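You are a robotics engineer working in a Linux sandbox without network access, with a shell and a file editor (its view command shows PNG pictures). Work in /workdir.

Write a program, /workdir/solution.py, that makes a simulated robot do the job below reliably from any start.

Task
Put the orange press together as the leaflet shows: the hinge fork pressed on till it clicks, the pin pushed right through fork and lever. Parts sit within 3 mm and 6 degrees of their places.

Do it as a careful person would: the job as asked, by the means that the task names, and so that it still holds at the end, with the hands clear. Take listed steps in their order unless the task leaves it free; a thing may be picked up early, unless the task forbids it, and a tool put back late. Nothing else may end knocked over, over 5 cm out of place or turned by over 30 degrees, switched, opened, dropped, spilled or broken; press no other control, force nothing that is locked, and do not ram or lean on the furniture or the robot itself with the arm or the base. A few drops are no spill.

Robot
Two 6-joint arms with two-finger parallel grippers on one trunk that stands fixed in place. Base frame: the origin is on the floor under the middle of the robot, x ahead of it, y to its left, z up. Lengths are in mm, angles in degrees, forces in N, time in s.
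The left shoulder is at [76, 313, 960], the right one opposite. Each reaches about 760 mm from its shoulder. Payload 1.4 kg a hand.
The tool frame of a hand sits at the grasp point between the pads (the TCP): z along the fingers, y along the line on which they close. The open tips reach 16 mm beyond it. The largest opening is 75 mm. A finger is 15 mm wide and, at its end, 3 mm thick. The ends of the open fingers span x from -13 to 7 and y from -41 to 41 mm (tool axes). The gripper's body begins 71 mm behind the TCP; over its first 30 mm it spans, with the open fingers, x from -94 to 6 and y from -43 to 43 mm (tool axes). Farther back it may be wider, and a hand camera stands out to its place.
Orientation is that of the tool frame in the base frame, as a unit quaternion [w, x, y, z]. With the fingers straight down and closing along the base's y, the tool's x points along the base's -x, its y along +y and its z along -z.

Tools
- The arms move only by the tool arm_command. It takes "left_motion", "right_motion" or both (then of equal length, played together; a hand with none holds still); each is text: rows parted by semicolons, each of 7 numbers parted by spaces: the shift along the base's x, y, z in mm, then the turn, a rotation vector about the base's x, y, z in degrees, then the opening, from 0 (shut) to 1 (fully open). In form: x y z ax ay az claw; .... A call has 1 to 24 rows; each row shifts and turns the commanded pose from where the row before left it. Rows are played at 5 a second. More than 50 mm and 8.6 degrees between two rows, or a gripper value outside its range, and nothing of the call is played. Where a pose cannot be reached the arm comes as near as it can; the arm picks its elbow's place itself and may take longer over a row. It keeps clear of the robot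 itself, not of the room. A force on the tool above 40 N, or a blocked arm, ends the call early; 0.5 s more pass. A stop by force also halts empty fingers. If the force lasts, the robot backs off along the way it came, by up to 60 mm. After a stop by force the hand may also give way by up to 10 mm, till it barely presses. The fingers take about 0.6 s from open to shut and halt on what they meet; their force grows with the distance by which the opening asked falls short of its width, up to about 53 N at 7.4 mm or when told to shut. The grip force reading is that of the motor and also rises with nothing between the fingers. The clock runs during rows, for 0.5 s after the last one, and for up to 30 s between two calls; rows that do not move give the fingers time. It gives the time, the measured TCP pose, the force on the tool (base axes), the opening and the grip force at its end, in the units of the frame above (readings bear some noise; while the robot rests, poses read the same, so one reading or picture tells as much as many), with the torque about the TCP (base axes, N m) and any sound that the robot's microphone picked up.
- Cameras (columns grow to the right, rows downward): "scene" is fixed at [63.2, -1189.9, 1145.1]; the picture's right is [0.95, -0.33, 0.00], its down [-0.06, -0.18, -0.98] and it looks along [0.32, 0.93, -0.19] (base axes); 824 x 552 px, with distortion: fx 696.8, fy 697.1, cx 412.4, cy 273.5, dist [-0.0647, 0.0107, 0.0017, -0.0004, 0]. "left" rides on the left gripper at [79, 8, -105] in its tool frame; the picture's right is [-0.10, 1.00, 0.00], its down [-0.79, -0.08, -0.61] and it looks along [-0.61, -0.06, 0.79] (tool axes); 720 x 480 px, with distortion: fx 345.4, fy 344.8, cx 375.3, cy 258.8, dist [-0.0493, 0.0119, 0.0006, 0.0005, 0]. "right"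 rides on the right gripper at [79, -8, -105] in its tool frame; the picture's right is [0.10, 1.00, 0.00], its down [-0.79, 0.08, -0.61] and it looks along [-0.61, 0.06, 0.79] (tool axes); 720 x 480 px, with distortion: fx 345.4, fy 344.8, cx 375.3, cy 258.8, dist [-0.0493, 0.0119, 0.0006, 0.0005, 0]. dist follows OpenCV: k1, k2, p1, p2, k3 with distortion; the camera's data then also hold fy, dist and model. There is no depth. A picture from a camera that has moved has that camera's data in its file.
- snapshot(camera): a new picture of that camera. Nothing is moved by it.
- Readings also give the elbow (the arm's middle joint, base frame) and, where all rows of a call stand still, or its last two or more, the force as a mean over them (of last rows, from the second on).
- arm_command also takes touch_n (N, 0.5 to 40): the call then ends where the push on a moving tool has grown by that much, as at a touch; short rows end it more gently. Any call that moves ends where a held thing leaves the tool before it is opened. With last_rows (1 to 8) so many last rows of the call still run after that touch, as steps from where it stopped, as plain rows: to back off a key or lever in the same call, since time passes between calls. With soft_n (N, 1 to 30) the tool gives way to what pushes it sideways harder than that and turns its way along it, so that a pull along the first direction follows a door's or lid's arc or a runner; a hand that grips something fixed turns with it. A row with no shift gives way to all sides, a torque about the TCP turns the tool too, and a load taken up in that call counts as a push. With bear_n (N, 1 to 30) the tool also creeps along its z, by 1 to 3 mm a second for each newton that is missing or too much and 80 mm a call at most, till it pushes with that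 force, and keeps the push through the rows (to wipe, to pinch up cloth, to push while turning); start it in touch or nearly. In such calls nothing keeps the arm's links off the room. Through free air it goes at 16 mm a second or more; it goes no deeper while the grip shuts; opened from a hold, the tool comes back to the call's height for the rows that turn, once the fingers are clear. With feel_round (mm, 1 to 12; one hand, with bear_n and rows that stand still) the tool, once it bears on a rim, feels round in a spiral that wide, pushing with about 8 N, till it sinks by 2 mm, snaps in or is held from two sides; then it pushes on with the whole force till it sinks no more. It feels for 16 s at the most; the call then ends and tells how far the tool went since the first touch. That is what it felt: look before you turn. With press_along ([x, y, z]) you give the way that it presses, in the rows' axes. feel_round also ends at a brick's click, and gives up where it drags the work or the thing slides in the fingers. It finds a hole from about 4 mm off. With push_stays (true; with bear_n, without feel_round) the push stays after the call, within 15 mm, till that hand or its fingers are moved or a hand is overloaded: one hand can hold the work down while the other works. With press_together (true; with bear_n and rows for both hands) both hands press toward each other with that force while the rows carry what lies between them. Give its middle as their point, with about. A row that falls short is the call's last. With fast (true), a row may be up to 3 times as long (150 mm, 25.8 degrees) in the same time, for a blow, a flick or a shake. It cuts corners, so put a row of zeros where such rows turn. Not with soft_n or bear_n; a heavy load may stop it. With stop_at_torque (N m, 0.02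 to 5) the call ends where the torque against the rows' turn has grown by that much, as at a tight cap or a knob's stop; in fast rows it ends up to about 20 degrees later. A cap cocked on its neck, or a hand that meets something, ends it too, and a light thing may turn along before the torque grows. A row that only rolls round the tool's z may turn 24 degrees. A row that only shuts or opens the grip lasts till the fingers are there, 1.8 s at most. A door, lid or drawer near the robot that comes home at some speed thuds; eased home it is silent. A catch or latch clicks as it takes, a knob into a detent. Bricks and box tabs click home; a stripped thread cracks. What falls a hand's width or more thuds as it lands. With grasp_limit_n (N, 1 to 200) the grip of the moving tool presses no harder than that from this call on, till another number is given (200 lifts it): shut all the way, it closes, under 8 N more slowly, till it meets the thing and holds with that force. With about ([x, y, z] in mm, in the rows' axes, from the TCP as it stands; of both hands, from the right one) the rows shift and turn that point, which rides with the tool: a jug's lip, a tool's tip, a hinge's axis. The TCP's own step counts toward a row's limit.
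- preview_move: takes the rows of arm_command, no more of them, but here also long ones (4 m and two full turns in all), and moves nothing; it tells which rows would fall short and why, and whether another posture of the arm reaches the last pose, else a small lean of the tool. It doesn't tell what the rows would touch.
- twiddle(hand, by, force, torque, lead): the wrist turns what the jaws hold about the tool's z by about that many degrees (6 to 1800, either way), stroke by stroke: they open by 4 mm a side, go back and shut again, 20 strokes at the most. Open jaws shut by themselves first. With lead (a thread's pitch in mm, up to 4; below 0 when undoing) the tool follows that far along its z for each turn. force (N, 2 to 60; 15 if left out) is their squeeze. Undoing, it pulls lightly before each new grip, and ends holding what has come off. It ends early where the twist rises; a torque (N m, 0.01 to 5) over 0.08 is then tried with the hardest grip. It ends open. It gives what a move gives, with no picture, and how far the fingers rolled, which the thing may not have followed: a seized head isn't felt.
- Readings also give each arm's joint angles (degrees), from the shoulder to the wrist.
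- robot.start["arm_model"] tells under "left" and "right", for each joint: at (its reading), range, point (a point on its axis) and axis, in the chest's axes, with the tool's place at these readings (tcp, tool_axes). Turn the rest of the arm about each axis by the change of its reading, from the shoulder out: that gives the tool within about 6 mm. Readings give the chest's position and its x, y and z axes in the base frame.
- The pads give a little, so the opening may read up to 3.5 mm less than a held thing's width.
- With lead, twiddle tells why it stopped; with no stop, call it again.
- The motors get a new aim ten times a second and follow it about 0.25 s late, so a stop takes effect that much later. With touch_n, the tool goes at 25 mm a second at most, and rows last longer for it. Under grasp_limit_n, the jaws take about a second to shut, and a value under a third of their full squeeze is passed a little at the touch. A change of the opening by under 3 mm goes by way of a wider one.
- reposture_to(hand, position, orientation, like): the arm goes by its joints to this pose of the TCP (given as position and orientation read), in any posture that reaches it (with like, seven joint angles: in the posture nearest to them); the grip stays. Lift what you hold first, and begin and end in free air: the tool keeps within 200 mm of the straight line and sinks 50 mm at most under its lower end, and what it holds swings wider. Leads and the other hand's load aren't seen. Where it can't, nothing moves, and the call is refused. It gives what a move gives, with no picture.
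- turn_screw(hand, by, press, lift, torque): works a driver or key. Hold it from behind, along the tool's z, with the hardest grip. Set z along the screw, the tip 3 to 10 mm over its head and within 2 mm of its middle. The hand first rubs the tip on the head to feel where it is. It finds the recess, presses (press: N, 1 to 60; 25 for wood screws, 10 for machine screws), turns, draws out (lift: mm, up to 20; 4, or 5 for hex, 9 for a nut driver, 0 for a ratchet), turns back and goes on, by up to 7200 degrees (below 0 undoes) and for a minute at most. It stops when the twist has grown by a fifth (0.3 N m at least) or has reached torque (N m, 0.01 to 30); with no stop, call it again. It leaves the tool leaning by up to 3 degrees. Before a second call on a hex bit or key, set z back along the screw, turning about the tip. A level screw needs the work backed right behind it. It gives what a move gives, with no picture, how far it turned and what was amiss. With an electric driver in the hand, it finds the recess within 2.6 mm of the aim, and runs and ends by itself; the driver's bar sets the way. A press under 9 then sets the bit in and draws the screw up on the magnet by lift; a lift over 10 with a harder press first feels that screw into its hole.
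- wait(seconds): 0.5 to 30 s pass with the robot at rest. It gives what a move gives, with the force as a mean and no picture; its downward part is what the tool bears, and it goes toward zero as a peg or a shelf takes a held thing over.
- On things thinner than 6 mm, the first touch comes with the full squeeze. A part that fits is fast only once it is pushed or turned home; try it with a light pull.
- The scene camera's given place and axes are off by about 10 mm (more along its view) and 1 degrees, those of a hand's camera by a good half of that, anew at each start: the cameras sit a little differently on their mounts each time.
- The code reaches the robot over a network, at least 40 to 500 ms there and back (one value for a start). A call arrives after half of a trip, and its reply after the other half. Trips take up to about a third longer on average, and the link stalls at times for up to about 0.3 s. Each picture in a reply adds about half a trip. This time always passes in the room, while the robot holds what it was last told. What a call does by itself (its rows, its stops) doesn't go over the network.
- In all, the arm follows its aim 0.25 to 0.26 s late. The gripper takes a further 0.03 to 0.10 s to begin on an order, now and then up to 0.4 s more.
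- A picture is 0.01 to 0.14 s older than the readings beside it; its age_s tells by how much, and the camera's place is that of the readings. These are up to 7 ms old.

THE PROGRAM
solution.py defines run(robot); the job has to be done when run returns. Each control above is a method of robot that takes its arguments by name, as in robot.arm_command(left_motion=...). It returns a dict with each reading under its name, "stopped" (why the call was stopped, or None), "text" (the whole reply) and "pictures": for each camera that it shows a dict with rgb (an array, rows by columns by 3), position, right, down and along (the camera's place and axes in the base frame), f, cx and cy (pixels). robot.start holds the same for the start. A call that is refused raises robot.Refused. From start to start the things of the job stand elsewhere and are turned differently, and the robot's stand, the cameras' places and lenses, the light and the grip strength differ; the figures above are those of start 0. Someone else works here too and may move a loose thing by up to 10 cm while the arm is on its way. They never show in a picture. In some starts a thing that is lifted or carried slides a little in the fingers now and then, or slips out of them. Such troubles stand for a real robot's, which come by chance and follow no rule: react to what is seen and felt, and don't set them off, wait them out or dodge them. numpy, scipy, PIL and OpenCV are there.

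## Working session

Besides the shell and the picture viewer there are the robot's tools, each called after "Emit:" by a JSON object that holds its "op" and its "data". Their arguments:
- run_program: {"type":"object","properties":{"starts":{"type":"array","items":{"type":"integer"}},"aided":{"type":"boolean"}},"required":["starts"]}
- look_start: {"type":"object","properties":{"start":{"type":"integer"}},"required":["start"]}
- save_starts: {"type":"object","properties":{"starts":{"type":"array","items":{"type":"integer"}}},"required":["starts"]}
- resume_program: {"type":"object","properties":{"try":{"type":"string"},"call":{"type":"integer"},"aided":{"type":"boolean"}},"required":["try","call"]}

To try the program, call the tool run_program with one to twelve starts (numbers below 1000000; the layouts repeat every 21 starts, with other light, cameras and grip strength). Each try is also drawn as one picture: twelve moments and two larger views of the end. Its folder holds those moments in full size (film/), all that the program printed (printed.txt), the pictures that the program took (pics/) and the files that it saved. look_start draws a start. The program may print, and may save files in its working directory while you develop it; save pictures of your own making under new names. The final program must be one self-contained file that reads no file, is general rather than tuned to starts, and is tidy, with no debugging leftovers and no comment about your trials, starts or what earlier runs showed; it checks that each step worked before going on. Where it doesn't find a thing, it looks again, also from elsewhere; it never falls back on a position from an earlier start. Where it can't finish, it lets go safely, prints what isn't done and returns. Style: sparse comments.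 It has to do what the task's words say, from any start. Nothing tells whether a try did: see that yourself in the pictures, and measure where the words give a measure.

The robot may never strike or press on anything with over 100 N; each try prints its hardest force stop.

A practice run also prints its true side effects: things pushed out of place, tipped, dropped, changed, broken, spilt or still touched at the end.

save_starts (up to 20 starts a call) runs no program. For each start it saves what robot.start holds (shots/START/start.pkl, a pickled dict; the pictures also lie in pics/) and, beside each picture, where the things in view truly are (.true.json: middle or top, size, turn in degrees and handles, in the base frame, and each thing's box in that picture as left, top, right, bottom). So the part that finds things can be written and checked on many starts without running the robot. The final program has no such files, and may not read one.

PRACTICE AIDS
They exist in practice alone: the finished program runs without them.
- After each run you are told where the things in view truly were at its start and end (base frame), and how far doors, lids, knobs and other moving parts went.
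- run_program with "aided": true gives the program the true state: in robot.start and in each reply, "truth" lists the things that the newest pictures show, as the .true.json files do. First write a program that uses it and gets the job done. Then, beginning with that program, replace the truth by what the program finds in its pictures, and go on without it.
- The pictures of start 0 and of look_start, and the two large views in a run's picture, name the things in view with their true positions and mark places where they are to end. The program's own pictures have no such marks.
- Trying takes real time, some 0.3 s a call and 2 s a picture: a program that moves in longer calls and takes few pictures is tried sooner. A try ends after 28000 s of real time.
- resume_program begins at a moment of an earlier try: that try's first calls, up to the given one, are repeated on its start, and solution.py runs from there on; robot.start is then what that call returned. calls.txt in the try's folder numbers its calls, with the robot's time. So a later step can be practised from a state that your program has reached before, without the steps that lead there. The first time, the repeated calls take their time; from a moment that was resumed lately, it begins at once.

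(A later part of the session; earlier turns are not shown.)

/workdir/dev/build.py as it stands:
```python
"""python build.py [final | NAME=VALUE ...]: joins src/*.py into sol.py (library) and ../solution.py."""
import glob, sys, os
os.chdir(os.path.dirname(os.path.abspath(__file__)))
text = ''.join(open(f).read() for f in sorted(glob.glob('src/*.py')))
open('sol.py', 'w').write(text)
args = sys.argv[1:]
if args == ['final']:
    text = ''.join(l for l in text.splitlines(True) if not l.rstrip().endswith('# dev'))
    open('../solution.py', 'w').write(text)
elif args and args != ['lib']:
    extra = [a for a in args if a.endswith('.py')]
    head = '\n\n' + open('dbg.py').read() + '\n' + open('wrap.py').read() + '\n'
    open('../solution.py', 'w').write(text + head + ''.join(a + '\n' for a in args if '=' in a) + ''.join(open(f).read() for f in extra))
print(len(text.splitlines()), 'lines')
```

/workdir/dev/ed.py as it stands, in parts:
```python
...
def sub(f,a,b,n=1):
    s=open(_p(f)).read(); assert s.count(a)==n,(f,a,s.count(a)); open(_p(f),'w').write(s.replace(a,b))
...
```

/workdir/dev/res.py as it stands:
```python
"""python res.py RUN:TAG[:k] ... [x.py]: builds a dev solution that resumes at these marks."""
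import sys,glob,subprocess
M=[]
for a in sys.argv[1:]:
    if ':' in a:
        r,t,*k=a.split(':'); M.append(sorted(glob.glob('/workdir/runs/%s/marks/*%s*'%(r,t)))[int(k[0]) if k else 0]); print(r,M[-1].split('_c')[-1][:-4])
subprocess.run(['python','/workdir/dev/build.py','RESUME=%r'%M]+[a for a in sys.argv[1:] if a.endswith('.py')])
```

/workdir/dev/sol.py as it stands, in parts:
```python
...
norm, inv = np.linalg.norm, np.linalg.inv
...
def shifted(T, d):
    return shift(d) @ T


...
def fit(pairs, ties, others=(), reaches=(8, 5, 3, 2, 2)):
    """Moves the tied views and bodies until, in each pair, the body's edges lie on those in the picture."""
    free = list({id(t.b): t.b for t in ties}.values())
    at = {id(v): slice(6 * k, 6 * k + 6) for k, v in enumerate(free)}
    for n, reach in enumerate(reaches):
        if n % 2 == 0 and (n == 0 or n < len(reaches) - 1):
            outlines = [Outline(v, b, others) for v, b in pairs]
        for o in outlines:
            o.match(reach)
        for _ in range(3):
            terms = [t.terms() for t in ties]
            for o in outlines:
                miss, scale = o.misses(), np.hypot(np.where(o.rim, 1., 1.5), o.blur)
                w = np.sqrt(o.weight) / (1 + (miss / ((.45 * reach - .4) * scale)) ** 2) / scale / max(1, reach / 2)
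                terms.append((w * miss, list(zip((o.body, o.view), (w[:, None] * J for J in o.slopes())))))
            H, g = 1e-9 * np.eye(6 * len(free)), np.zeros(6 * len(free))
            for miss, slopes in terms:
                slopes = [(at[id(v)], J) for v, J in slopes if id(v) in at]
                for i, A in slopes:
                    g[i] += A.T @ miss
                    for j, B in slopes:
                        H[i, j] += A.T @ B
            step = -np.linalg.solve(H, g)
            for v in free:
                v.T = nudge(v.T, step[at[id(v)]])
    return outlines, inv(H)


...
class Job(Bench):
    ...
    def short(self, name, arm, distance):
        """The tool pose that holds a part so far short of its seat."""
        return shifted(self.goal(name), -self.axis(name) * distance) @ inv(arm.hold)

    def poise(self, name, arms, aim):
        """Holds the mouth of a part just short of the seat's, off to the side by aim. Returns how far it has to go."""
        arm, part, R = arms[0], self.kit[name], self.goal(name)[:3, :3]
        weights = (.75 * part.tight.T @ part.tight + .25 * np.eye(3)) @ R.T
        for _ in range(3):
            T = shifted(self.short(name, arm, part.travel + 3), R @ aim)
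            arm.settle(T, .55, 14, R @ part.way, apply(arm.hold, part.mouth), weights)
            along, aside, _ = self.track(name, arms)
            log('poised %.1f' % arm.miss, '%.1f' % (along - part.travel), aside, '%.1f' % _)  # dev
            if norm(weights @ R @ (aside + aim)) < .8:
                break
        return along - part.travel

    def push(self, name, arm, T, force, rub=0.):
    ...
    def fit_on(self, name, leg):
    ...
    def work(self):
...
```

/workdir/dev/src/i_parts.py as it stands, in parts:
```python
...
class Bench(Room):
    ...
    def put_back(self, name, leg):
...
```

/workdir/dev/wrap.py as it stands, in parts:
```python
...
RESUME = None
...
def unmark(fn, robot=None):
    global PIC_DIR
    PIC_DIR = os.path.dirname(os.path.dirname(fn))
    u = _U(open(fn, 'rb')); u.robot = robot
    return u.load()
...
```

```bash
cd /workdir/dev; grep -E "poised|skid|touch|rub|entered|UNSURE|leg lever|home" ../runs/030_start75/log.txt | sed -n '/leg lever/,$p' | cut -c1-200 | head -70; echo; grep -E "poised|skid|touch|rub|entered|UNSURE|leg lever|home" ../runs/030_start83/log.txt | sed -n '/leg lever/,$p' | cut -c1-200 | head -40; echo;  grep -E "poised|skid|touch|rub|entered|UNSURE|leg pin|home" ../runs/030_start89/log.txt | sed -n '/leg pin/,$p' | cut -c1-200 | head -50
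```

```text
[332 574s] leg lever left hops 1 cost 3.7 grasp [-142.3   -1.8   63.1] [-0.  -1.  -0.3] [-0.   0.3 -1. ] 0.0 0.0 None
[336 588s] leg lever left hops 1 cost 5.6 grasp [-140.5   -3.5   62.4] [-0.  -0.9 -0.5] [-0.3  0.5 -0.8] 0.8 0.8 None
[358 622s] skid [ 0.  -0.7  0. ] [-1.5 -1.   0. ]
[374 648s] poised 2.8 -0.3 [0.5 3.6 0. ] 1.0
[390 673s] poised 2.4 0.8 [1.9 2.1 0. ] 0.6
[406 698s] poised 3.5 0.1 [2.4 3.4 0. ] 1.1
[407 700s] touch -2.4 [1.4 3.4 0. ] [-0.1 -0.6 -1.9]
[408 702s] rub 0 -3.9 [0.5 5.1 0. ] [-3.8  1.6 -4. ]
[410 702s] entered 0 -1.5 [1.6 2.4 0. ] 1.0 [-3.8  1.6 -4. ]
[410 702s] skid [ 0.  -0.6  0. ] [-1.5  0.1  0. ]
[427 729s] poised 3.5 1.6 [ 0.8 -4.1  0. ] 4.5
[429 729s] poised 5.0 0.3 [ 1.1 -4.1  0. ] 4.7
[431 729s] poised 5.0 -0.5 [ 0.9 -4.1  0. ] 4.9
[432 733s] touch -1.9 [ 0.2 -4.6  0. ] [ 0.9  0.  -1.8]
[433 735s] rub 0 -3.7 [ 1.  -3.4  0. ] [ 0.6 -1.1  0.6]
[434 739s] rub 0.8 -16.7 [6.6 0.7 0. ] [-1.3  0.8 -1.4]
[439 739s] entered 0.8 -2.3 [4.  5.8 0. ] 9.2 [-1.3  0.8 -1.4]
[439 739s] skid [ 0.  -0.6  0. ] [-1.5 -2.1  0. ]
[456 768s] poised 1.2 -1.6 [1.8 3.9 0. ] 1.8
[472 793s] poised 2.7 -0.7 [2.4 4.2 0. ] 1.9
[488 818s] poised 2.5 -0.3 [2.3 4.  0. ] 1.0
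[489 821s] touch -1.8 [0.9 3.  0. ] [-2.5  1.1 -2.7]
[490 822s] rub 0 -3.6 [1.7 5.1 0. ] [-0.1 -0.3 -1.3]
[492 822s] entered 0 -1.6 [1.3 3.1 0. ] 0.8 [-0.1 -0.3 -1.3]
[493 826s] skid [ 0.  -0.6  0. ] [-1.5 -1.   0. ]
[510 852s] poised 1.9 -0.4 [3.2 3.4 0. ] 1.4
[526 878s] poised 1.6 0.1 [2.9 1.8 0. ] 0.9
[530 882s] poised 0.4 5.0 [2.4 0.1 0. ] 0.6
[531 885s] touch -4.4 [1.9 1.8 0. ] [-0.8 -0.5 -2.6]
[532 887s] rub 0 -20.7 [8.3 5.1 0. ] [ 0.6  0.1 -2.3]
[534 887s] entered 0 -21.6 [9.1 0.9 0. ] 3.2 [ 0.6  0.1 -2.3]
[538 891s] home 0 0.0 -0.6 [-0.6  0.8  0. ] 0.6 [-0.6  1.7 -1.5] 
[566 941s] skid [0.  0.  0.8] [0.1 0.  1.3]
[570 946s] poised 0.4 4.4 [ 0.9  0.  -1.8] 0.3
[574 951s] poised 0.2 3.5 [-0.   0.   0.4] 1.2
[579 957s] poised 0.3 4.1 [-0.1  0.  -2.3] 0.9
[580 960s] touch -4.8 [-0.3  0.   0.1] [-1.7 -0.1 -1. ]
[581 962s] rub 0 -11.4 [-0.6  0.  -1.3] [-0.2  0.2 -1.3]
[583 962s] entered 0 -10.6 [ 0.4  0.  -0.6] 1.2 [-0.2  0.2 -1.3]
[589 968s] home 0 0.0 -0.1 [0.3 0.  0.2] 0.3 [ 1.1  2.4 -0.1] 

[321 618s] leg lever left hops 1 cost 3.5 grasp [-145.6   -2.8   61.4] [0.  0.9 0.5] [ 0.7  0.4 -0.6] 0.8 0.8 None
[340 663s] skid [ 0.  -0.2  0. ] [-1.5 -0.4  0. ]
[351 682s] poised 0.6 5.2 [ 1.1 -1.6  0. ] 0.3
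[365 707s] poised 0.8 5.4 [ 1.2 -1.9  0. ] 0.3
[370 714s] poised 0.6 -0.2 [ 0.4 -3.8  0. ] 2.2
[371 717s] touch -0.5 [-1.1 -3.1  0. ] [ 2.  -1.1 -0.7]
[372 719s] rub 0 -1.9 [-0.  -1.6  0. ] [ 0.2 -0.7  0. ]
[373 723s] rub 0.8 -8.0 [ 1.7 -5.1  0. ] [-1.7  0.3 -0.2]
[375 723s] entered 0.8 -1.4 [-0.4 -4.4  0. ] 0.6 [-1.7  0.3 -0.2]
[375 723s] skid [ 0.  -0.2  0. ] [-1.5  0.8  0. ]
[379 728s] poised 0.4 1.0 [ 0.6 -2.2  0. ] 0.6
[392 751s] poised 0.8 1.6 [ 1.6 -2.3  0. ] 0.4
[398 760s] poised 0.4 3.7 [ 0.9 -1.6  0. ] 0.3
[399 764s] touch -1.4 [ 1.1 -1.8  0. ] [-0.4  0.7 -3.1]
[400 766s] rub 0 -3.4 [ 0.6 -0.7  0. ] [-1.6  0.4 -1.9]
[401 770s] rub 0.8 -5.9 [ 2.  -3.4  0. ] [-2.  -0.5 -1.3]
[403 770s] entered 0.8 -1.4 [-0.2 -2.8  0. ] 1.5 [-2.  -0.5 -1.3]
[403 770s] skid [ 0.  -0.2  0. ] [-1.5 -1.4  0. ]
[411 782s] poised 0.5 2.4 [ 0.5 -0.   0. ] 0.5
[423 803s] poised 0.3 4.0 [ 1.8 -0.4  0. ] 0.5
[431 816s] poised 0.4 4.0 [ 0.9 -0.3  0. ] 0.2
[432 820s] touch -8.7 [2.1 2.6 0. ] [ 1.2 -0.6 -2. ]
[433 822s] rub 0 -30.8 [9.5 2.9 0. ] [-1.2  1.  -2.9]
[435 822s] entered 0 -30.5 [9.2 0.7 0. ] 3.8 [-1.2  1.  -2.9]
[438 825s] home 0 0.0 1.3 [-0.9  1.4  0. ] 0.9 [ 1.1  1.4 -1.4] 
[487 926s] skid [0.1 0.  0.9] [0.2 0.  1.3]
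[499 947s] poised 0.5 3.6 [ 0.9  0.  -1.6] 0.2
[503 952s] poised 0.3 2.3 [-0.2  0.  -1.5] 0.1
[504 956s] touch -1.1 [-2.   0.   0.2] [-2.4 -1.9 -0.5]
[505 957s] rub 0 -1.7 [-2.3  0.  -0.3] [-2.3  0.3  1. ]
[506 961s] rub 0.8 -1.9 [-2.5  0.  -0.1] [-2.3  0.6  0.1]
[507 965s] rub 1.5 -10.3 [-1.4  0.  -1.7] [ 1.5  1.2 -0.7]
[509 965s] entered 1.5 -9.2 [ 0.   0.  -1.1] 1.8 [ 1.5  1.2 -0.7]
[516 974s] home 0 0.0 0.5 [-0.3  0.  -0.1] 0.8 [-0.2  0.5 -0.1] 

[327 601s] leg pin left hops 1 cost 5.8 grasp [  0.  -19.3   8.4] [-1.  0.  0.] [ 0.   0.6 -0.8] 0.0 0.8 None
[351 643s] skid [-0.6  0.   0.7] [-0.9  0.   1. ]
[366 669s] poised 0.6 4.4 [-2.1  0.  -1.8] 0.3
[371 676s] poised 0.6 2.4 [-0.3  0.  -1.5] 0.7
[375 681s] poised 0.4 2.5 [ 0.1  0.  -1.7] 0.4
[376 684s] touch -0.3 [-1.1  0.   4.3] [-2.2  1.4 -0.3]
[377 686s] rub 0 -1.4 [-0.5  0.   4.3] [-2.3  0.2 -0.8]
[378 690s] rub 0.8 -1.4 [-0.9  0.   4.1] [-3.5  1.  -0.6]
[379 694s] rub 1.5 -1.3 [-0.8  0.   6.1] [-3.3  1.  -1.5]
[381 694s] entered 1.5 -0.0 [-3.   0.   5.8] 2.1 [-3.3  1.  -1.5]
[381 694s] skid [-0.6  0.   0.6] [-0.1  0.   1.7]
[389 706s] poised 0.5 1.0 [ 0.2  0.  -3.5] 0.5
[397 718s] poised 0.3 2.1 [-0.3  0.  -2.1] 0.2
[398 721s] touch -0.1 [-0.9  0.   3.3] [-1.8  1.2 -0.7]
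[399 723s] rub 0 -1.3 [-0.   0.   3.2] [-5.7  1.1 -0.7]
[400 727s] rub 0.8 -1.0 [-1.3  0.   3.1] [-3.2  1.3 -0.6]
[401 730s] rub 1.5 -1.1 [-1.8  0.   2.3] [-3.   2.5 -2.4]
[402 734s] rub 2.2 -1.0 [-3.5  0.   3.8] [-1.6  0.3 -1.3]
[404 734s] entered 2.2 -0.1 [-5.8  0.   4.5] 2.0 [-1.6  0.3 -1.3]
[404 734s] skid [-0.6  0.   0.6] [-1.7  0.   0.2]
[410 743s] poised 0.5 1.1 [ 1.5  0.  -2.2] 0.5
[415 750s] poised 0.5 2.3 [ 1.1  0.  -0.4] 0.2
[416 753s] touch -0.1 [0.6 0.  4.8] [-3.9  3.   0.3]
[417 754s] rub 0 -1.2 [1.6 0.  4.4] [-1.7 -0.5 -1.2]
[418 758s] rub 0.8 -1.2 [0.7 0.  5. ] [-2.5  0.3 -0.5]
[420 758s] entered 0.8 -0.1 [-1.5  0.   4.9] 1.2 [-2.5  0.3 -0.5]
[421 764s] skid [-0.6  0.   0.6] [-0.9  0.   1. ]
[425 768s] poised 0.3 0.4 [ 1.5  0.  -2.6] 0.8
[435 784s] poised 0.7 2.3 [ 0.4  0.  -1.2] 0.2
[436 787s] touch -1.3 [0.8 0.  1.5] [-2.4  1.9 -0.3]
[437 788s] rub 0 -2.6 [1.8 0.  1.3] [-4.8  2.4  2.4]
[438 792s] rub 0.8 -7.7 [ 2.5  0.  -0.5] [-0.5 -0.4 -1.9]
[440 792s] entered 0.8 -7.4 [ 1.3  0.  -0.1] 1.2 [-0.5 -0.4 -1.9]
[447 800s] home 0 0.0 -0.1 [0.5 0.  0.7] 0.9 [-3.1  1.7  0.4] 
```

```bash
cd /workdir/dev; cp -r src old/src_v10; cat ed.py; cat > p18.py <<'EOF'
from ed import *
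sub('j_job', '''        for _ in range(3):
            T = shifted(self.short(name, arm, part.travel + 3), R @ aim)
''', '''        room = 6 if name == 'lever' else 3
        for _ in range(4):
            T = shifted(self.short(name, arm, part.travel + room), R @ aim)
''')
sub('j_job', '''            if norm(weights @ R @ (aside + aim)) < .8:
                break
''', '''            if norm(weights @ R @ (aside + aim)) < .8:
                break
            room += 3 * (along < part.travel + 1.5)
''')
EOF
python p18.py; python res.py 030_start75:hover_lever 030_start83:hover_lever 028_start63:hover_lever 030_start84:hover_lever 030_start89:hover_pin; cat wrap.py
```

```text
def _p(f): return '/workdir/dev/src/'+f+('' if f.endswith('.py') else '.py')
def sub(f,a,b,n=1):
    s=open(_p(f)).read(); assert s.count(a)==n,(f,a,s.count(a)); open(_p(f),'w').write(s.replace(a,b))
def cut(f,a,b,new):
    """Replaces from a up to (not including) b; b None = the end."""
    s=open(_p(f)).read(); assert s.count(a)==1,(f,a,s.count(a)); i=s.index(a); j=len(s) if b is None else s.index(b,i+1)
    open(_p(f),'w').write(s[:i]+new+s[j:])
2275 lines
030_start75 356
030_start83 338
028_start63 335
030_start84 289
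030_start89 349
import os, functools
STOP_AFTER = None
RESUME = None
PIC_DIR = None
COUNT = {'calls': 0, 'pics': 0, 'marks': 0}
def _view_state(v):
    d = {k: x for k, x in v.__dict__.items() if k not in ('rgb', 'image', 'classes', 'masks', 'ridges', 'light', 'wood')}
    d['picture'] = {**d['picture'], 'rgb': np.zeros((v.size[1], v.size[0], 0), np.uint8)}
    return d
def _view_getattr(v, k):
    if k != 'rgb': raise AttributeError(k)
    d, n = v.__dict__['source']
    d = d or PIC_DIR
    files = sorted((f for f in glob.glob(d + '/pics/*.png') if not os.path.basename(f).startswith('000')), key=lambda f: int(os.path.basename(f).split('_')[0]))
    v.rgb = cv2.imread(files[n])[..., ::-1].copy()
    return v.rgb
View.__getstate__ = _view_state
View.__getattr__ = _view_getattr
_look = Arm.look
def _look2(self):
    v = _look(self); v.source = (None, COUNT['pics']); COUNT['pics'] += 1
    return v
Arm.look = _look2
class Tap:
    def __init__(s, robot): s._r = robot; s.start = robot.start; s.Refused = robot.Refused; s.t = 0
    def __getattr__(s, k):
        if k.startswith('__'): raise AttributeError(k)
        def call(**kw):
            r = getattr(s._r, k)(**kw); COUNT['calls'] += 1
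            s.t = r.get('time_s', s.t)
            CALLS.append((k, kw, {a: b for a, b in r.items() if a != 'pictures'}))
            return r
        return call
    def __reduce__(s): return (type(None), ())
CALLS = []
FITS = []
class _P(pickle.Pickler):
    def persistent_id(s, o):
        if isinstance(o, Tap): return 'robot'
        if isinstance(o, type) and o.__module__ == Arm.__module__: return 'class:' + o.__name__
        if isinstance(o, dict) and 'pictures' in o and o['pictures']: return 'reply'
class _U(pickle.Unpickler):
    robot = None
    def persistent_load(s, k):
        return s.robot if k == 'robot' else {} if k == 'reply' else globals()[k[6:]]
def mark(tag, obj):
    os.makedirs('marks', exist_ok=True)
    with open('marks/%03d_%s_c%d.pkl' % (COUNT['marks'], tag, COUNT['calls']), 'wb') as f: _P(f).dump(obj)
    COUNT['marks'] += 1
def unmark(fn, robot=None):
    global PIC_DIR
    PIC_DIR = os.path.dirname(os.path.dirname(fn))
    u = _U(open(fn, 'rb')); u.robot = robot
    return u.load()
def log(*a):
    with open('log.txt', 'a') as f: print('[%d %.0fs]' % (COUNT['calls'], next((c[2]['time_s'] for c in CALLS[::-1] if 'time_s' in c[2]), 0)), *a, file=f)
def finish():
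    pickle.dump(CALLS, open('calls.pkl', 'wb')); pickle.dump(FITS, open('fits.pkl', 'wb'))
DEG = np.array([1, 1, 1, 57.3, 57.3, 57.3])
LIVE = False
np.set_printoptions(precision=1, suppress=True, linewidth=200, legacy='1.25')
def shot(tag, outlines, focus=None):
    if not LIVE: return
    os.makedirs('shots', exist_ok=True)
    names = {id(p.shape): n for n, p in JOB.kit.items()}
    FITS.append((COUNT['calls'], tag, [dict(name=names.get(id(o.body.shape), 'base'), T=o.body.T, rest=o.body.rest, cam=o.view.T, source=o.view.source[1], white=o.view.white,
        picture={**o.view.picture, 'rgb': None}, support=o.support(), **{k: getattr(o, k) for k in 'edge rim P out inner outer blur'.split()}) for o in outlines]))
    ims = []
    for v in {id(o.view): o.view for o in outlines}.values():
        mine = [o for o in outlines if o.view is v]
        ims.append(draw(v, mine, size=400, pad=20 if focus is None else 45, text='%d %s' % (COUNT['calls'], tag), focus=focus))
    cv2.imwrite('shots/%03d_%s.jpg' % (COUNT['calls'], tag), np.hstack(ims))
_mark, _log = mark, log
def mark(tag, obj):
    if LIVE: _mark(tag, obj)
def log(*a):
    _log(*a) if LIVE else print(*a)
def dev_run(robot):
    global LIVE, JOB
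    LIVE = True
    cv2.setNumThreads(1)
    robot = Tap(robot); t = time.process_time()
    if RESUME:
        def off(f):
            j = unmark(f)
            return sum(norm(a.read[:3, 3] - robot.start[a.side + '_position']) for a in j.arms) + norm(j.arms[0].drawn_mount[:3, 3] * 0)
        f = min([RESUME] if isinstance(RESUME, str) else RESUME, key=off)
        print('resume', f, off(f))
        job = unmark(f, robot)
        COUNT['calls'] = int(f.split('_c')[-1][:-4])
        COUNT['pics'] = len(robot.start.get('pictures') or ())
        job.kit = make_kit()
        for n, b in job.parts.items(): b.shape = job.kit[n].shape; b.rest = getattr(b, 'rest', job.kit[n].rests[0])
        job.base.shape = BASE.shape
        job.failures = []
        for a in job.arms: a.__dict__.setdefault('weight', 0); a.__dict__.setdefault('adrift', False)
    else:
        job = Job(robot)
    JOB = job
    try:
        job.work()
        print('done')
    except Stuck as e:
        print('STUCK', e)
    finally:
        mark('end', job); finish(); job.leave(); finish(); print('cpu %.0f' % (time.process_time() - t), 'missing', job.missing())
run = dev_run
```

```bash
cd /workdir/dev; python - <<'EOF'
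s=open('wrap.py').read()
s=s.replace("""            j = unmark(f)
""","""            j = unmark(f); j = j[0] if isinstance(j, tuple) else j
""")
s=s.replace("""        job = unmark(f, robot)
""","""        job = unmark(f, robot); leg = None
        if isinstance(job, tuple): job, leg, _ = job; part = f.split('hover_')[1].split('_')[0]
""")
s=s.replace("""    try:
        job.work()
""","""    try:
        if RESUME and leg is not None:
            job.carry = lambda *a: job.__dict__.pop('carry') and True
            job.fit_on(part, leg) or job.put_back(part, leg)
        job.work()
""")
open('wrap.py','w').write(s)
EOF
python res.py 030_start75:hover_lever 030_start83:hover_lever 028_start63:hover_lever 030_start84:hover_lever 030_start89:hover_pin; cat src/i_parts.py | head -220
```

```text
2275 lines
030_start75 356
030_start83 338
028_start63 335
030_start84 289
030_start89 349


# ---------------------------------------------------------------- loose parts

CARRIERS = {'funnel': 'ring', 'strainer': 'funnel', 'lever': 'fork', 'pin': 'fork'}


class Bench(Room):
    """Finding, taking and setting down the parts."""

    def __init__(self, robot):
        super().__init__(robot)
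        self.seated, self.failures, self.balked, self.last_seen = [], [], [], {}

    def built(self):
        return [self.base] + [self.parts[name] for name in self.seated]

    def missing(self):
        return [name for name in self.kit if name not in self.seated]

    def axis(self, name):
        return self.goal(name)[:3, :3] @ self.kit[name].way

    def goal(self, name):
        """The seat of a part, on what carries it."""
        below = CARRIERS.get(name)
        if below is None:
            return self.base.T @ self.kit[name].seat
        carrier = self.parts[below].T
        if below == 'funnel':
            carrier = pose(self.base.T[:3, :3], carrier[:3, 3] + 55 * (carrier[:3, 2] - Z))
        return carrier @ inv(self.kit[below].seat) @ self.kit[name].seat

    def offset(self, name):
        """How far a part is short of its seat, how far its mouth has to go to the side (press axes), and its tilt."""
        part, goal, T = self.kit[name], self.goal(name), self.parts[name].T
        T = T @ part.twin(T, goal)
        d = part.mouth - apply(inv(goal) @ T, part.mouth)
        turn = np.degrees(logr(goal[:3, :3].T @ T[:3, :3]))
        return d @ part.way, d - part.way * (d @ part.way), norm(turn - part.spin * (turn @ part.spin))

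    def engaged(self, name):
        part, (along, aside, tilt) = self.kit[name], self.offset(name)
        return -4 < along < part.travel - 3.5 and norm(part.tight @ aside) < 3.5 and norm(aside) < 12 and tilt < 9

    def wood_round(self, points):
        cells = np.rint((points[:, :2] - GRID[0, 0]) / CELL).astype(int)
        return self.margin[tuple(np.clip(cells, 0, np.array(self.margin.shape) - 1).T)]

    def spots(self, name):
        """Poses on bare wood where a part may be set down for a new grasp: upright ones, then all others."""
        part, margin = self.kit[name], self.margin
        taken = cKDTree(self.obstacles(self.parts[name])[:, :2])
        leaning = [resting(part.shape, rot(Z, a) @ [.85, 0, .5]) for a in (0, 90, 180, 270) if name in ('ring', 'strainer')]
        for rests, stride in ((part.rests[:1], 10), (part.rests[1:] + leaning, 20)):
            places = GRID[::stride, ::stride][margin[::stride, ::stride] > 35]
            places = places[(places[:, 0] > 230) & (places[:, 0] < 620) & (np.abs(places[:, 1]) < 380)]
            places = places[taken.query(places)[0] > 45]
            poses = [pose(rot(Z, yaw), (*p, TABLE)) @ shift(-apply(rest, part.anchor) * [1, 1, 0]) @ rest
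                     for p in places for rest in rests for yaw in range(0, 360 // part.turns(rest), 30)]
            yield [T for T in poses if self.wood_round(apply(T, part.shape.cloud(25))).min() > 10]

    def handicap(self, name, arm):
        """Costs for the grasps that are like ones that have failed."""
        G = np.array([g.entry for g in self.kit[name].grasps])
        failed = [T for who, what, T in self.failures if (who, what) == (arm, name)]
        return sum(2.5 * np.exp(-norm((G - T)[:, :3] / [.6, .6, .6, 25], axis=(1, 2)) ** 2) for T in failed)

    def lose(self, name):
        if name in self.parts:
            self.last_seen[name] = self.parts.pop(name).T

    def balk(self, name, why):
        """Has a part looked for anew, unless that has not helped several times."""
        self.lose(name)
        self.balked.append(name)
        if self.balked.count(name) > 4:
            raise Stuck(f'the {name} {why}')

    def respot(self, name, view):
        """Refits a loose part in a new view, unless it is hidden, searching round its last place if it is not there."""
        def refit(S):
            fresh = Body(body.shape, body.T @ S, body.rest @ S if lying else None)
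            outline = Outline(view, fresh, others, step=5, most=120)
            if len(outline.P) < 12:
                return 0, None
            pixels, _ = slide([outline], 24 if lying else 8)
            fresh.T = shifted(fresh.T, view.T[:3, :2] @ (pixels / view.f * np.median(outline.place()[0][:, 2])))
            outlines, _ = fit([(view, fresh)], [steady(fresh, 1.3 if lying else .3)], others, (9, 6, 4, 3, 2, 2))
            log('respot', name, '%.2f' % support(outlines, min(len(outline.P), 40)), gap(body.T, fresh.T) * DEG); shot('respot', outlines)  # dev
            return support(outlines, min(len(outline.P), 40)), fresh

        part, body, lying = self.kit[name], self.parts[name], self.parts[name].rest is not None
        others = self.bodies(body) + [Body(arm.fingers, arm.tool) for arm in self.arms if arm.load is body]
        if not lying:
            self.align(view)
        score, fresh = refit(np.eye(4))
        if fresh is None:
            return True
        # The fork looks much the same back to front.
        if name == 'fork' and lying and (rival := refit(pose(rot(Z, 180))))[0] > score + .05:
            score, fresh = rival
        if score < .6:
            searched = find(part, [view], others, apply(body.T, body.shape.middle), 160)
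            score, fresh = searched if searched[0] > score + .08 * (score > .5) else (score, fresh)
            log('  search', '%.2f' % score, gap(body.T, fresh.T) * DEG)  # dev
        if score > .5:
            twin = part.twin(fresh.T, body.T)
            body.T, body.rest = fresh.T @ twin, None if fresh.rest is None else fresh.rest @ twin
            return True
        self.lose(name)

    def align(self, view):
        """Corrects an arm by its view of the press, if that shows enough of it, or finds that the press has moved."""
        def registered():
            view.T = start
            return support(register(view, built, 20, others, mm=2.5, degrees=.7)[0]) > .5

        others, built, start = self.bodies(), self.built(), view.T
        points, poses = sum(len(Outline(view, b, others).P) for b in built), [b.T for b in built]
        if points > 60 and registered():
            return view.arm.trust(view)
        view.T = start
        score, base = find(BASE, [view], self.bodies(*built), self.base.T[:3, 3], 250) if points > 150 else (0, None)
        if score > .5 and (apart(base.T, self.base.T)[0] > 8 or apart(base.T, self.base.T)[1] > 4):
            for body in built:
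                body.T = on_table(base.T) @ inv(poses[0]) @ body.T
            log('PRESS MOVED?', score, gap(poses[0], self.base.T) * DEG)  # dev
            if registered():
                return view.arm.trust(view)
            for body, T in zip(built, poses):
                body.T, view.T = T, start

    def seek_on_press(self, name):
        """Looks for a part where it was last seen, on the way to its seat, and cocked in it."""
        def rating(T):
            return sum(slide([Outline(v, Body(part.shape, T), others, step=5, most=120)], 6)[1] for v in views)

        part, best = self.kit[name], (.6, None)
        middle = apply(self.goal(name), part.shape.middle)
        views = [self.look_at(arm, middle, 60, 200, 330, ignore=self.built()) for arm in self.arms]
        views, others = [v for v in views if v is not None], self.bodies()
        for view in views:
            self.align(view)
        short = [shifted(self.goal(name), -self.axis(name) * d) for d in np.arange(0, part.travel, 4)]
        trials = [Body(part.shape, T, None) for T in [short[0], *sorted(short[1:], key=rating)[-3:], self.last_seen[name]]]
        tilts = np.radians(level(np.r_[circle(12, 6), circle(24, 10)], 0))
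        cocked = [nudge(shifted(self.goal(name), part.shape.radius * .7 * norm(t) * Z), np.r_[0, 0, 0, t]) for t in tilts]
        starts = [self.goal(name), self.last_seen[name]] + sorted(cocked, key=rating, reverse=True)[:7]
        roamed = (roam(Body(part.shape, T, None), views, others, 6, 5, (1, .7, .5, .25)) for T in starts if best[0] < .7)
        for body in chain(trials, roamed) if views else ():
            outlines, _ = fit([(v, body) for v in views], [steady(body, .5)], others, (8, 5, 3, 2, 2))
            beyond = apply(inv(self.goal(name)) @ body.T, part.shape.middle) - part.shape.middle
            if beyond @ part.way < 5 or norm(beyond) > 40:
                best = max(best, (support(outlines), body), key=lambda t: t[0])
            log('on press', name, '%.2f' % support(outlines), gap(self.goal(name), body.T) * DEG); shot('press', outlines)  # dev
        return best[1], views

    def seek(self, name):
        """Looks for a part from above, near its last place first and then all over the bench."""
        part, body, views = self.kit[name], None, []
        plate = apply(self.base.T, (-60, 0, 0))
        places = [np.array([x, y, TABLE]) for x in (380, 600) for y in (-250, 0, 250)] + [plate]
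        self.floor = TABLE + 85
        if name in self.last_seen:
            middle = np.r_[apply(self.last_seen[name], part.shape.middle)[:2], TABLE]
            if norm(middle - plate) < 125 or self.balked.count(name) % 2:
                body, views = self.seek_on_press(name)
            places = [middle] * 3 + sorted(places, key=lambda p: norm(p - middle))
        while places and body is None:
            place, known = places.pop(0), np.array([v.T[:3, 3] for v in views[-2:]] + [np.zeros(3)])
            for arm in sorted(self.arms, key=lambda a: -a.sign * place[1]):
                fresh = lambda q: np.minimum(norm((arm.tools(q) @ arm.mount)[:, None, :3, 3] - known, axis=2).min(1), 150) / 100
                view = self.look_at(arm, place, 110, 260, 380, fresh)
                if view is not None:
                    views = views[-2:] + [view]
                    break
            score, body = find(part, views, self.bodies(), place, 330) if views else (0, None)
            if score < .62 and place is plate and views:
                score, body = max((score, body), find(part, views, self.bodies(), plate=self.base), key=lambda t: t[0])
            log('seek', name, '%.2f' % score, body and (apply(body.T, body.shape.middle), body.T[2, :3]))  # dev
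            mark('seek_' + name, (self, views, place))  # dev
            if score < (.72 if len(views) == 1 else .58) - .01 * self.balked.count(name):
                body = None
        self.floor = TABLE
        if body is None:
            return self.balk(name, 'was not found')
        self.parts[name] = body

    def strokes(self, body):
        """Free slides of a body over the table; first those that leave it in the open and well within reach."""
        points, tree, found = apply(body.T, body.shape.cloud(6)), cKDTree(self.obstacles(body)), []
        for d in level(np.r_[circle(40, 20), circle(70, 20), circle(110, 20)], 0):
            room = np.array([tree.query(points + d * t, distance_upper_bound=70)[0] for t in np.linspace(0, 1, 9)])
            rubs, middle = (room < 4).sum(1), points.mean(0) + d
            far = min(norm(middle[:2] - arm.point[0, :2]) for arm in self.arms)
            here, there = self.wood_round(np.array([middle - d, middle]))
            if rubs.max() <= rubs[0] + 3 and there > min(here - 6, 30):
                found.append((min(room[-1].min(), 60) - max(far - 400, 340 - middle[0], 0) / 2 - norm(d) / 8, d))
        return [d for _, d in sorted(found, key=lambda f: -f[0])]

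    def rake_poses(self, arm, body, d, n=1500):
        """Tool poses for the shut fingertips to slide a body by d: over the start, at it, and at the end. Or None."""
        points, rng = apply(body.T, body.shape.cloud(3)), self.rng
        middle, low, top = points.mean(0), points[:, 2].min(), points[:, 2].max()
        central = points[np.argsort(np.abs((points - middle) @ cross(unit(d), Z)))[:len(points) // 3]]
        tips = rng.choice(central, n) - unit(d) * rng.uniform(10, 30, (n, 1))
        tips[:, 2] = low + 7 + (top - low - 13) * rng.uniform(0, 1, n) ** 2
        outward = np.degrees(np.arctan2(*(middle - arm.point[0])[1::-1]))
        angles = rng.uniform([outward - 70, -72, -180], [outward + 70, 0, 180], (n, 3))
        starts = np.tile(np.eye(4), (n, 1, 1))
        starts[:, :3, :3] = Rotation.from_euler('ZYZ', angles, degrees=True).as_matrix() @ aim(0)
        starts[:, :3, 3] = tips - 16 * starts[:, :3, 2]
        sweep = [shift((d + 15 * unit(d)) * t) @ starts for t in np.linspace(0, 1, 7)]
        poses = np.stack([backed(starts, .8, k) for k in (70, 40, 15)] + sweep + [backed(sweep[-1], .8, 70)], 1)
        Q = arm.joints(poses.reshape(-1, 4, 4)).reshape(n, -1, 6)
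        space, own, best = Space(arm, self.obstacles(body)), Space(arm, points), (0, None)
        for k in np.flatnonzero(arm.slack(Q).min(1) > 4)[:150]:
            room = min(own.clearance(Q[k, :4], 0).min(), 10)
            if room > 4 and own.clearance(Q[k, 4:7], 0).min() < 0:
```

Emit:
{"op": "resume_program", "data": {"try": "runs/030_start75", "call": 356}}

```text
start 75: the program ran to its end; ended at 1848 s after 830 calls; force stops 0; side effects: none; picture: runs/034_start75/film.png
truly, at the start (base frame, mm): column sleeve middle [398.0, -265.0, 777.0], turned 67.0 degrees; ring bracket middle [575.0, -198.0, 757.0], turned 177.0 degrees; juice funnel middle [566.0, 333.0, 771.0], turned 163.0 degrees; cone strainer middle [418.0, 324.0, 765.0], turned 35.0 degrees; press lever middle [449.0, 204.0, 774.0], turned -175.0 degrees; hinge pin middle [388.0, -13.0, 749.0], turned -1.0 degrees; hinge fork middle [455.0, -174.0, 768.0], turned -29.0 degrees; clay griddle middle [440.0, -430.0, 755.0], turned -70.0 degrees; brazier base middle [491.0, -635.0, 799.0], turned -90.0 degrees; banana leaf tamale middle [240.0, 816.0, 760.0], turned 2.0 degrees; corn husk tamale middle [310.0, 816.0, 760.0], turned 1.0 degrees; banana leaf tamale middle [378.0, 816.0, 760.0], turned 2.0 degrees; pot frame middle [625.0, -410.0, 750.0], turned -90.0 degrees; corn husk tamale middle [450.0, 816.0, 760.0], turned -1.0 degrees
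truly, at the end (base frame, mm): column sleeve middle [565.0, -11.0, 793.0], turned 0.0 degrees; ring bracket middle [565.0, 46.0, 846.0], turned -90.0 degrees; juice funnel middle [565.0, 70.0, 835.0], turned -140.0 degrees; cone strainer middle [566.0, 71.0, 866.0], turned 44.0 degrees; press lever middle [566.0, 81.0, 895.0], turned -91.0 degrees; hinge pin middle [557.0, -11.0, 907.0], turned -92.0 degrees; hinge fork middle [566.0, -13.0, 894.0], turned -90.0 degrees; clay griddle middle [440.0, -430.0, 755.0], turned -70.0 degrees; brazier base middle [491.0, -635.0, 799.0], turned -90.0 degrees; pot frame middle [625.0, -410.0, 750.0], turned -90.0 degrees; corn husk tamale middle [310.0, 816.0, 760.0], turned 1.0 degrees
resume /workdir/runs/030_start75/marks/022_hover_lever_c356.pkl 1.214334741603128
done
cpu 144 missing []
```

Emit:
{"op": "resume_program", "data": {"try": "runs/030_start83", "call": 338}}

```text
start 83: the program ran to its end; ended at 1040 s after 204 calls; force stops 0; side effects: none; picture: runs/035_start83/film.png
truly, at the start (base frame, mm): column sleeve middle [512.0, -117.0, 777.0], turned 115.0 degrees; ring bracket middle [540.0, -245.0, 757.0], turned 25.0 degrees; juice funnel middle [738.0, 292.0, 771.0], turned -122.0 degrees; cone strainer middle [457.0, 373.0, 765.0], turned -141.0 degrees; press lever middle [530.0, 203.0, 774.0], turned 32.0 degrees; hinge pin middle [462.0, -7.0, 749.0], turned 116.0 degrees; hinge fork middle [412.0, -303.0, 768.0], turned -36.0 degrees; clay griddle middle [490.0, -480.0, 755.0], turned -70.0 degrees; banana leaf tamale middle [290.0, 766.0, 760.0], turned 2.0 degrees; corn husk tamale middle [360.0, 766.0, 760.0], turned 1.0 degrees; banana leaf tamale middle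 [428.0, 766.0, 760.0], turned 2.0 degrees; brazier base middle [541.0, -685.0, 799.0], turned -90.0 degrees; corn husk tamale middle [500.0, 766.0, 760.0], turned -1.0 degrees; tamale tray middle [395.0, 830.0, 746.0], turned 0.0 degrees
truly, at the end (base frame, mm): column sleeve middle [615.0, -60.0, 793.0], turned 90.0 degrees; ring bracket middle [615.0, -4.0, 846.0], turned -90.0 degrees; juice funnel middle [615.0, 19.0, 835.0], turned -109.0 degrees; cone strainer middle [616.0, 19.0, 866.0], turned 168.0 degrees; press lever middle [616.0, 31.0, 894.0], turned -91.0 degrees; hinge pin middle [607.0, -60.0, 907.0], turned -90.0 degrees; hinge fork middle [615.0, -63.0, 894.0], turned -90.0 degrees; clay griddle middle [490.0, -480.0, 755.0], turned -70.0 degrees; banana leaf tamale middle [290.0, 766.0, 760.0], turned 2.0 degrees; corn husk tamale middle [360.0, 766.0, 760.0], turned 1.0 degrees; brazier base middle [541.0, -685.0, 799.0], turned -90.0 degrees; banana leaf tamale middle [428.0, 766.0, 760.0], turned 2.0 degrees; pot frame middle [675.0, -460.0, 750.0], turned -90.0 degrees
resume /workdir/runs/030_start83/marks/021_hover_lever_c338.pkl 1.8068656046401563
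done
cpu 28 missing []
```

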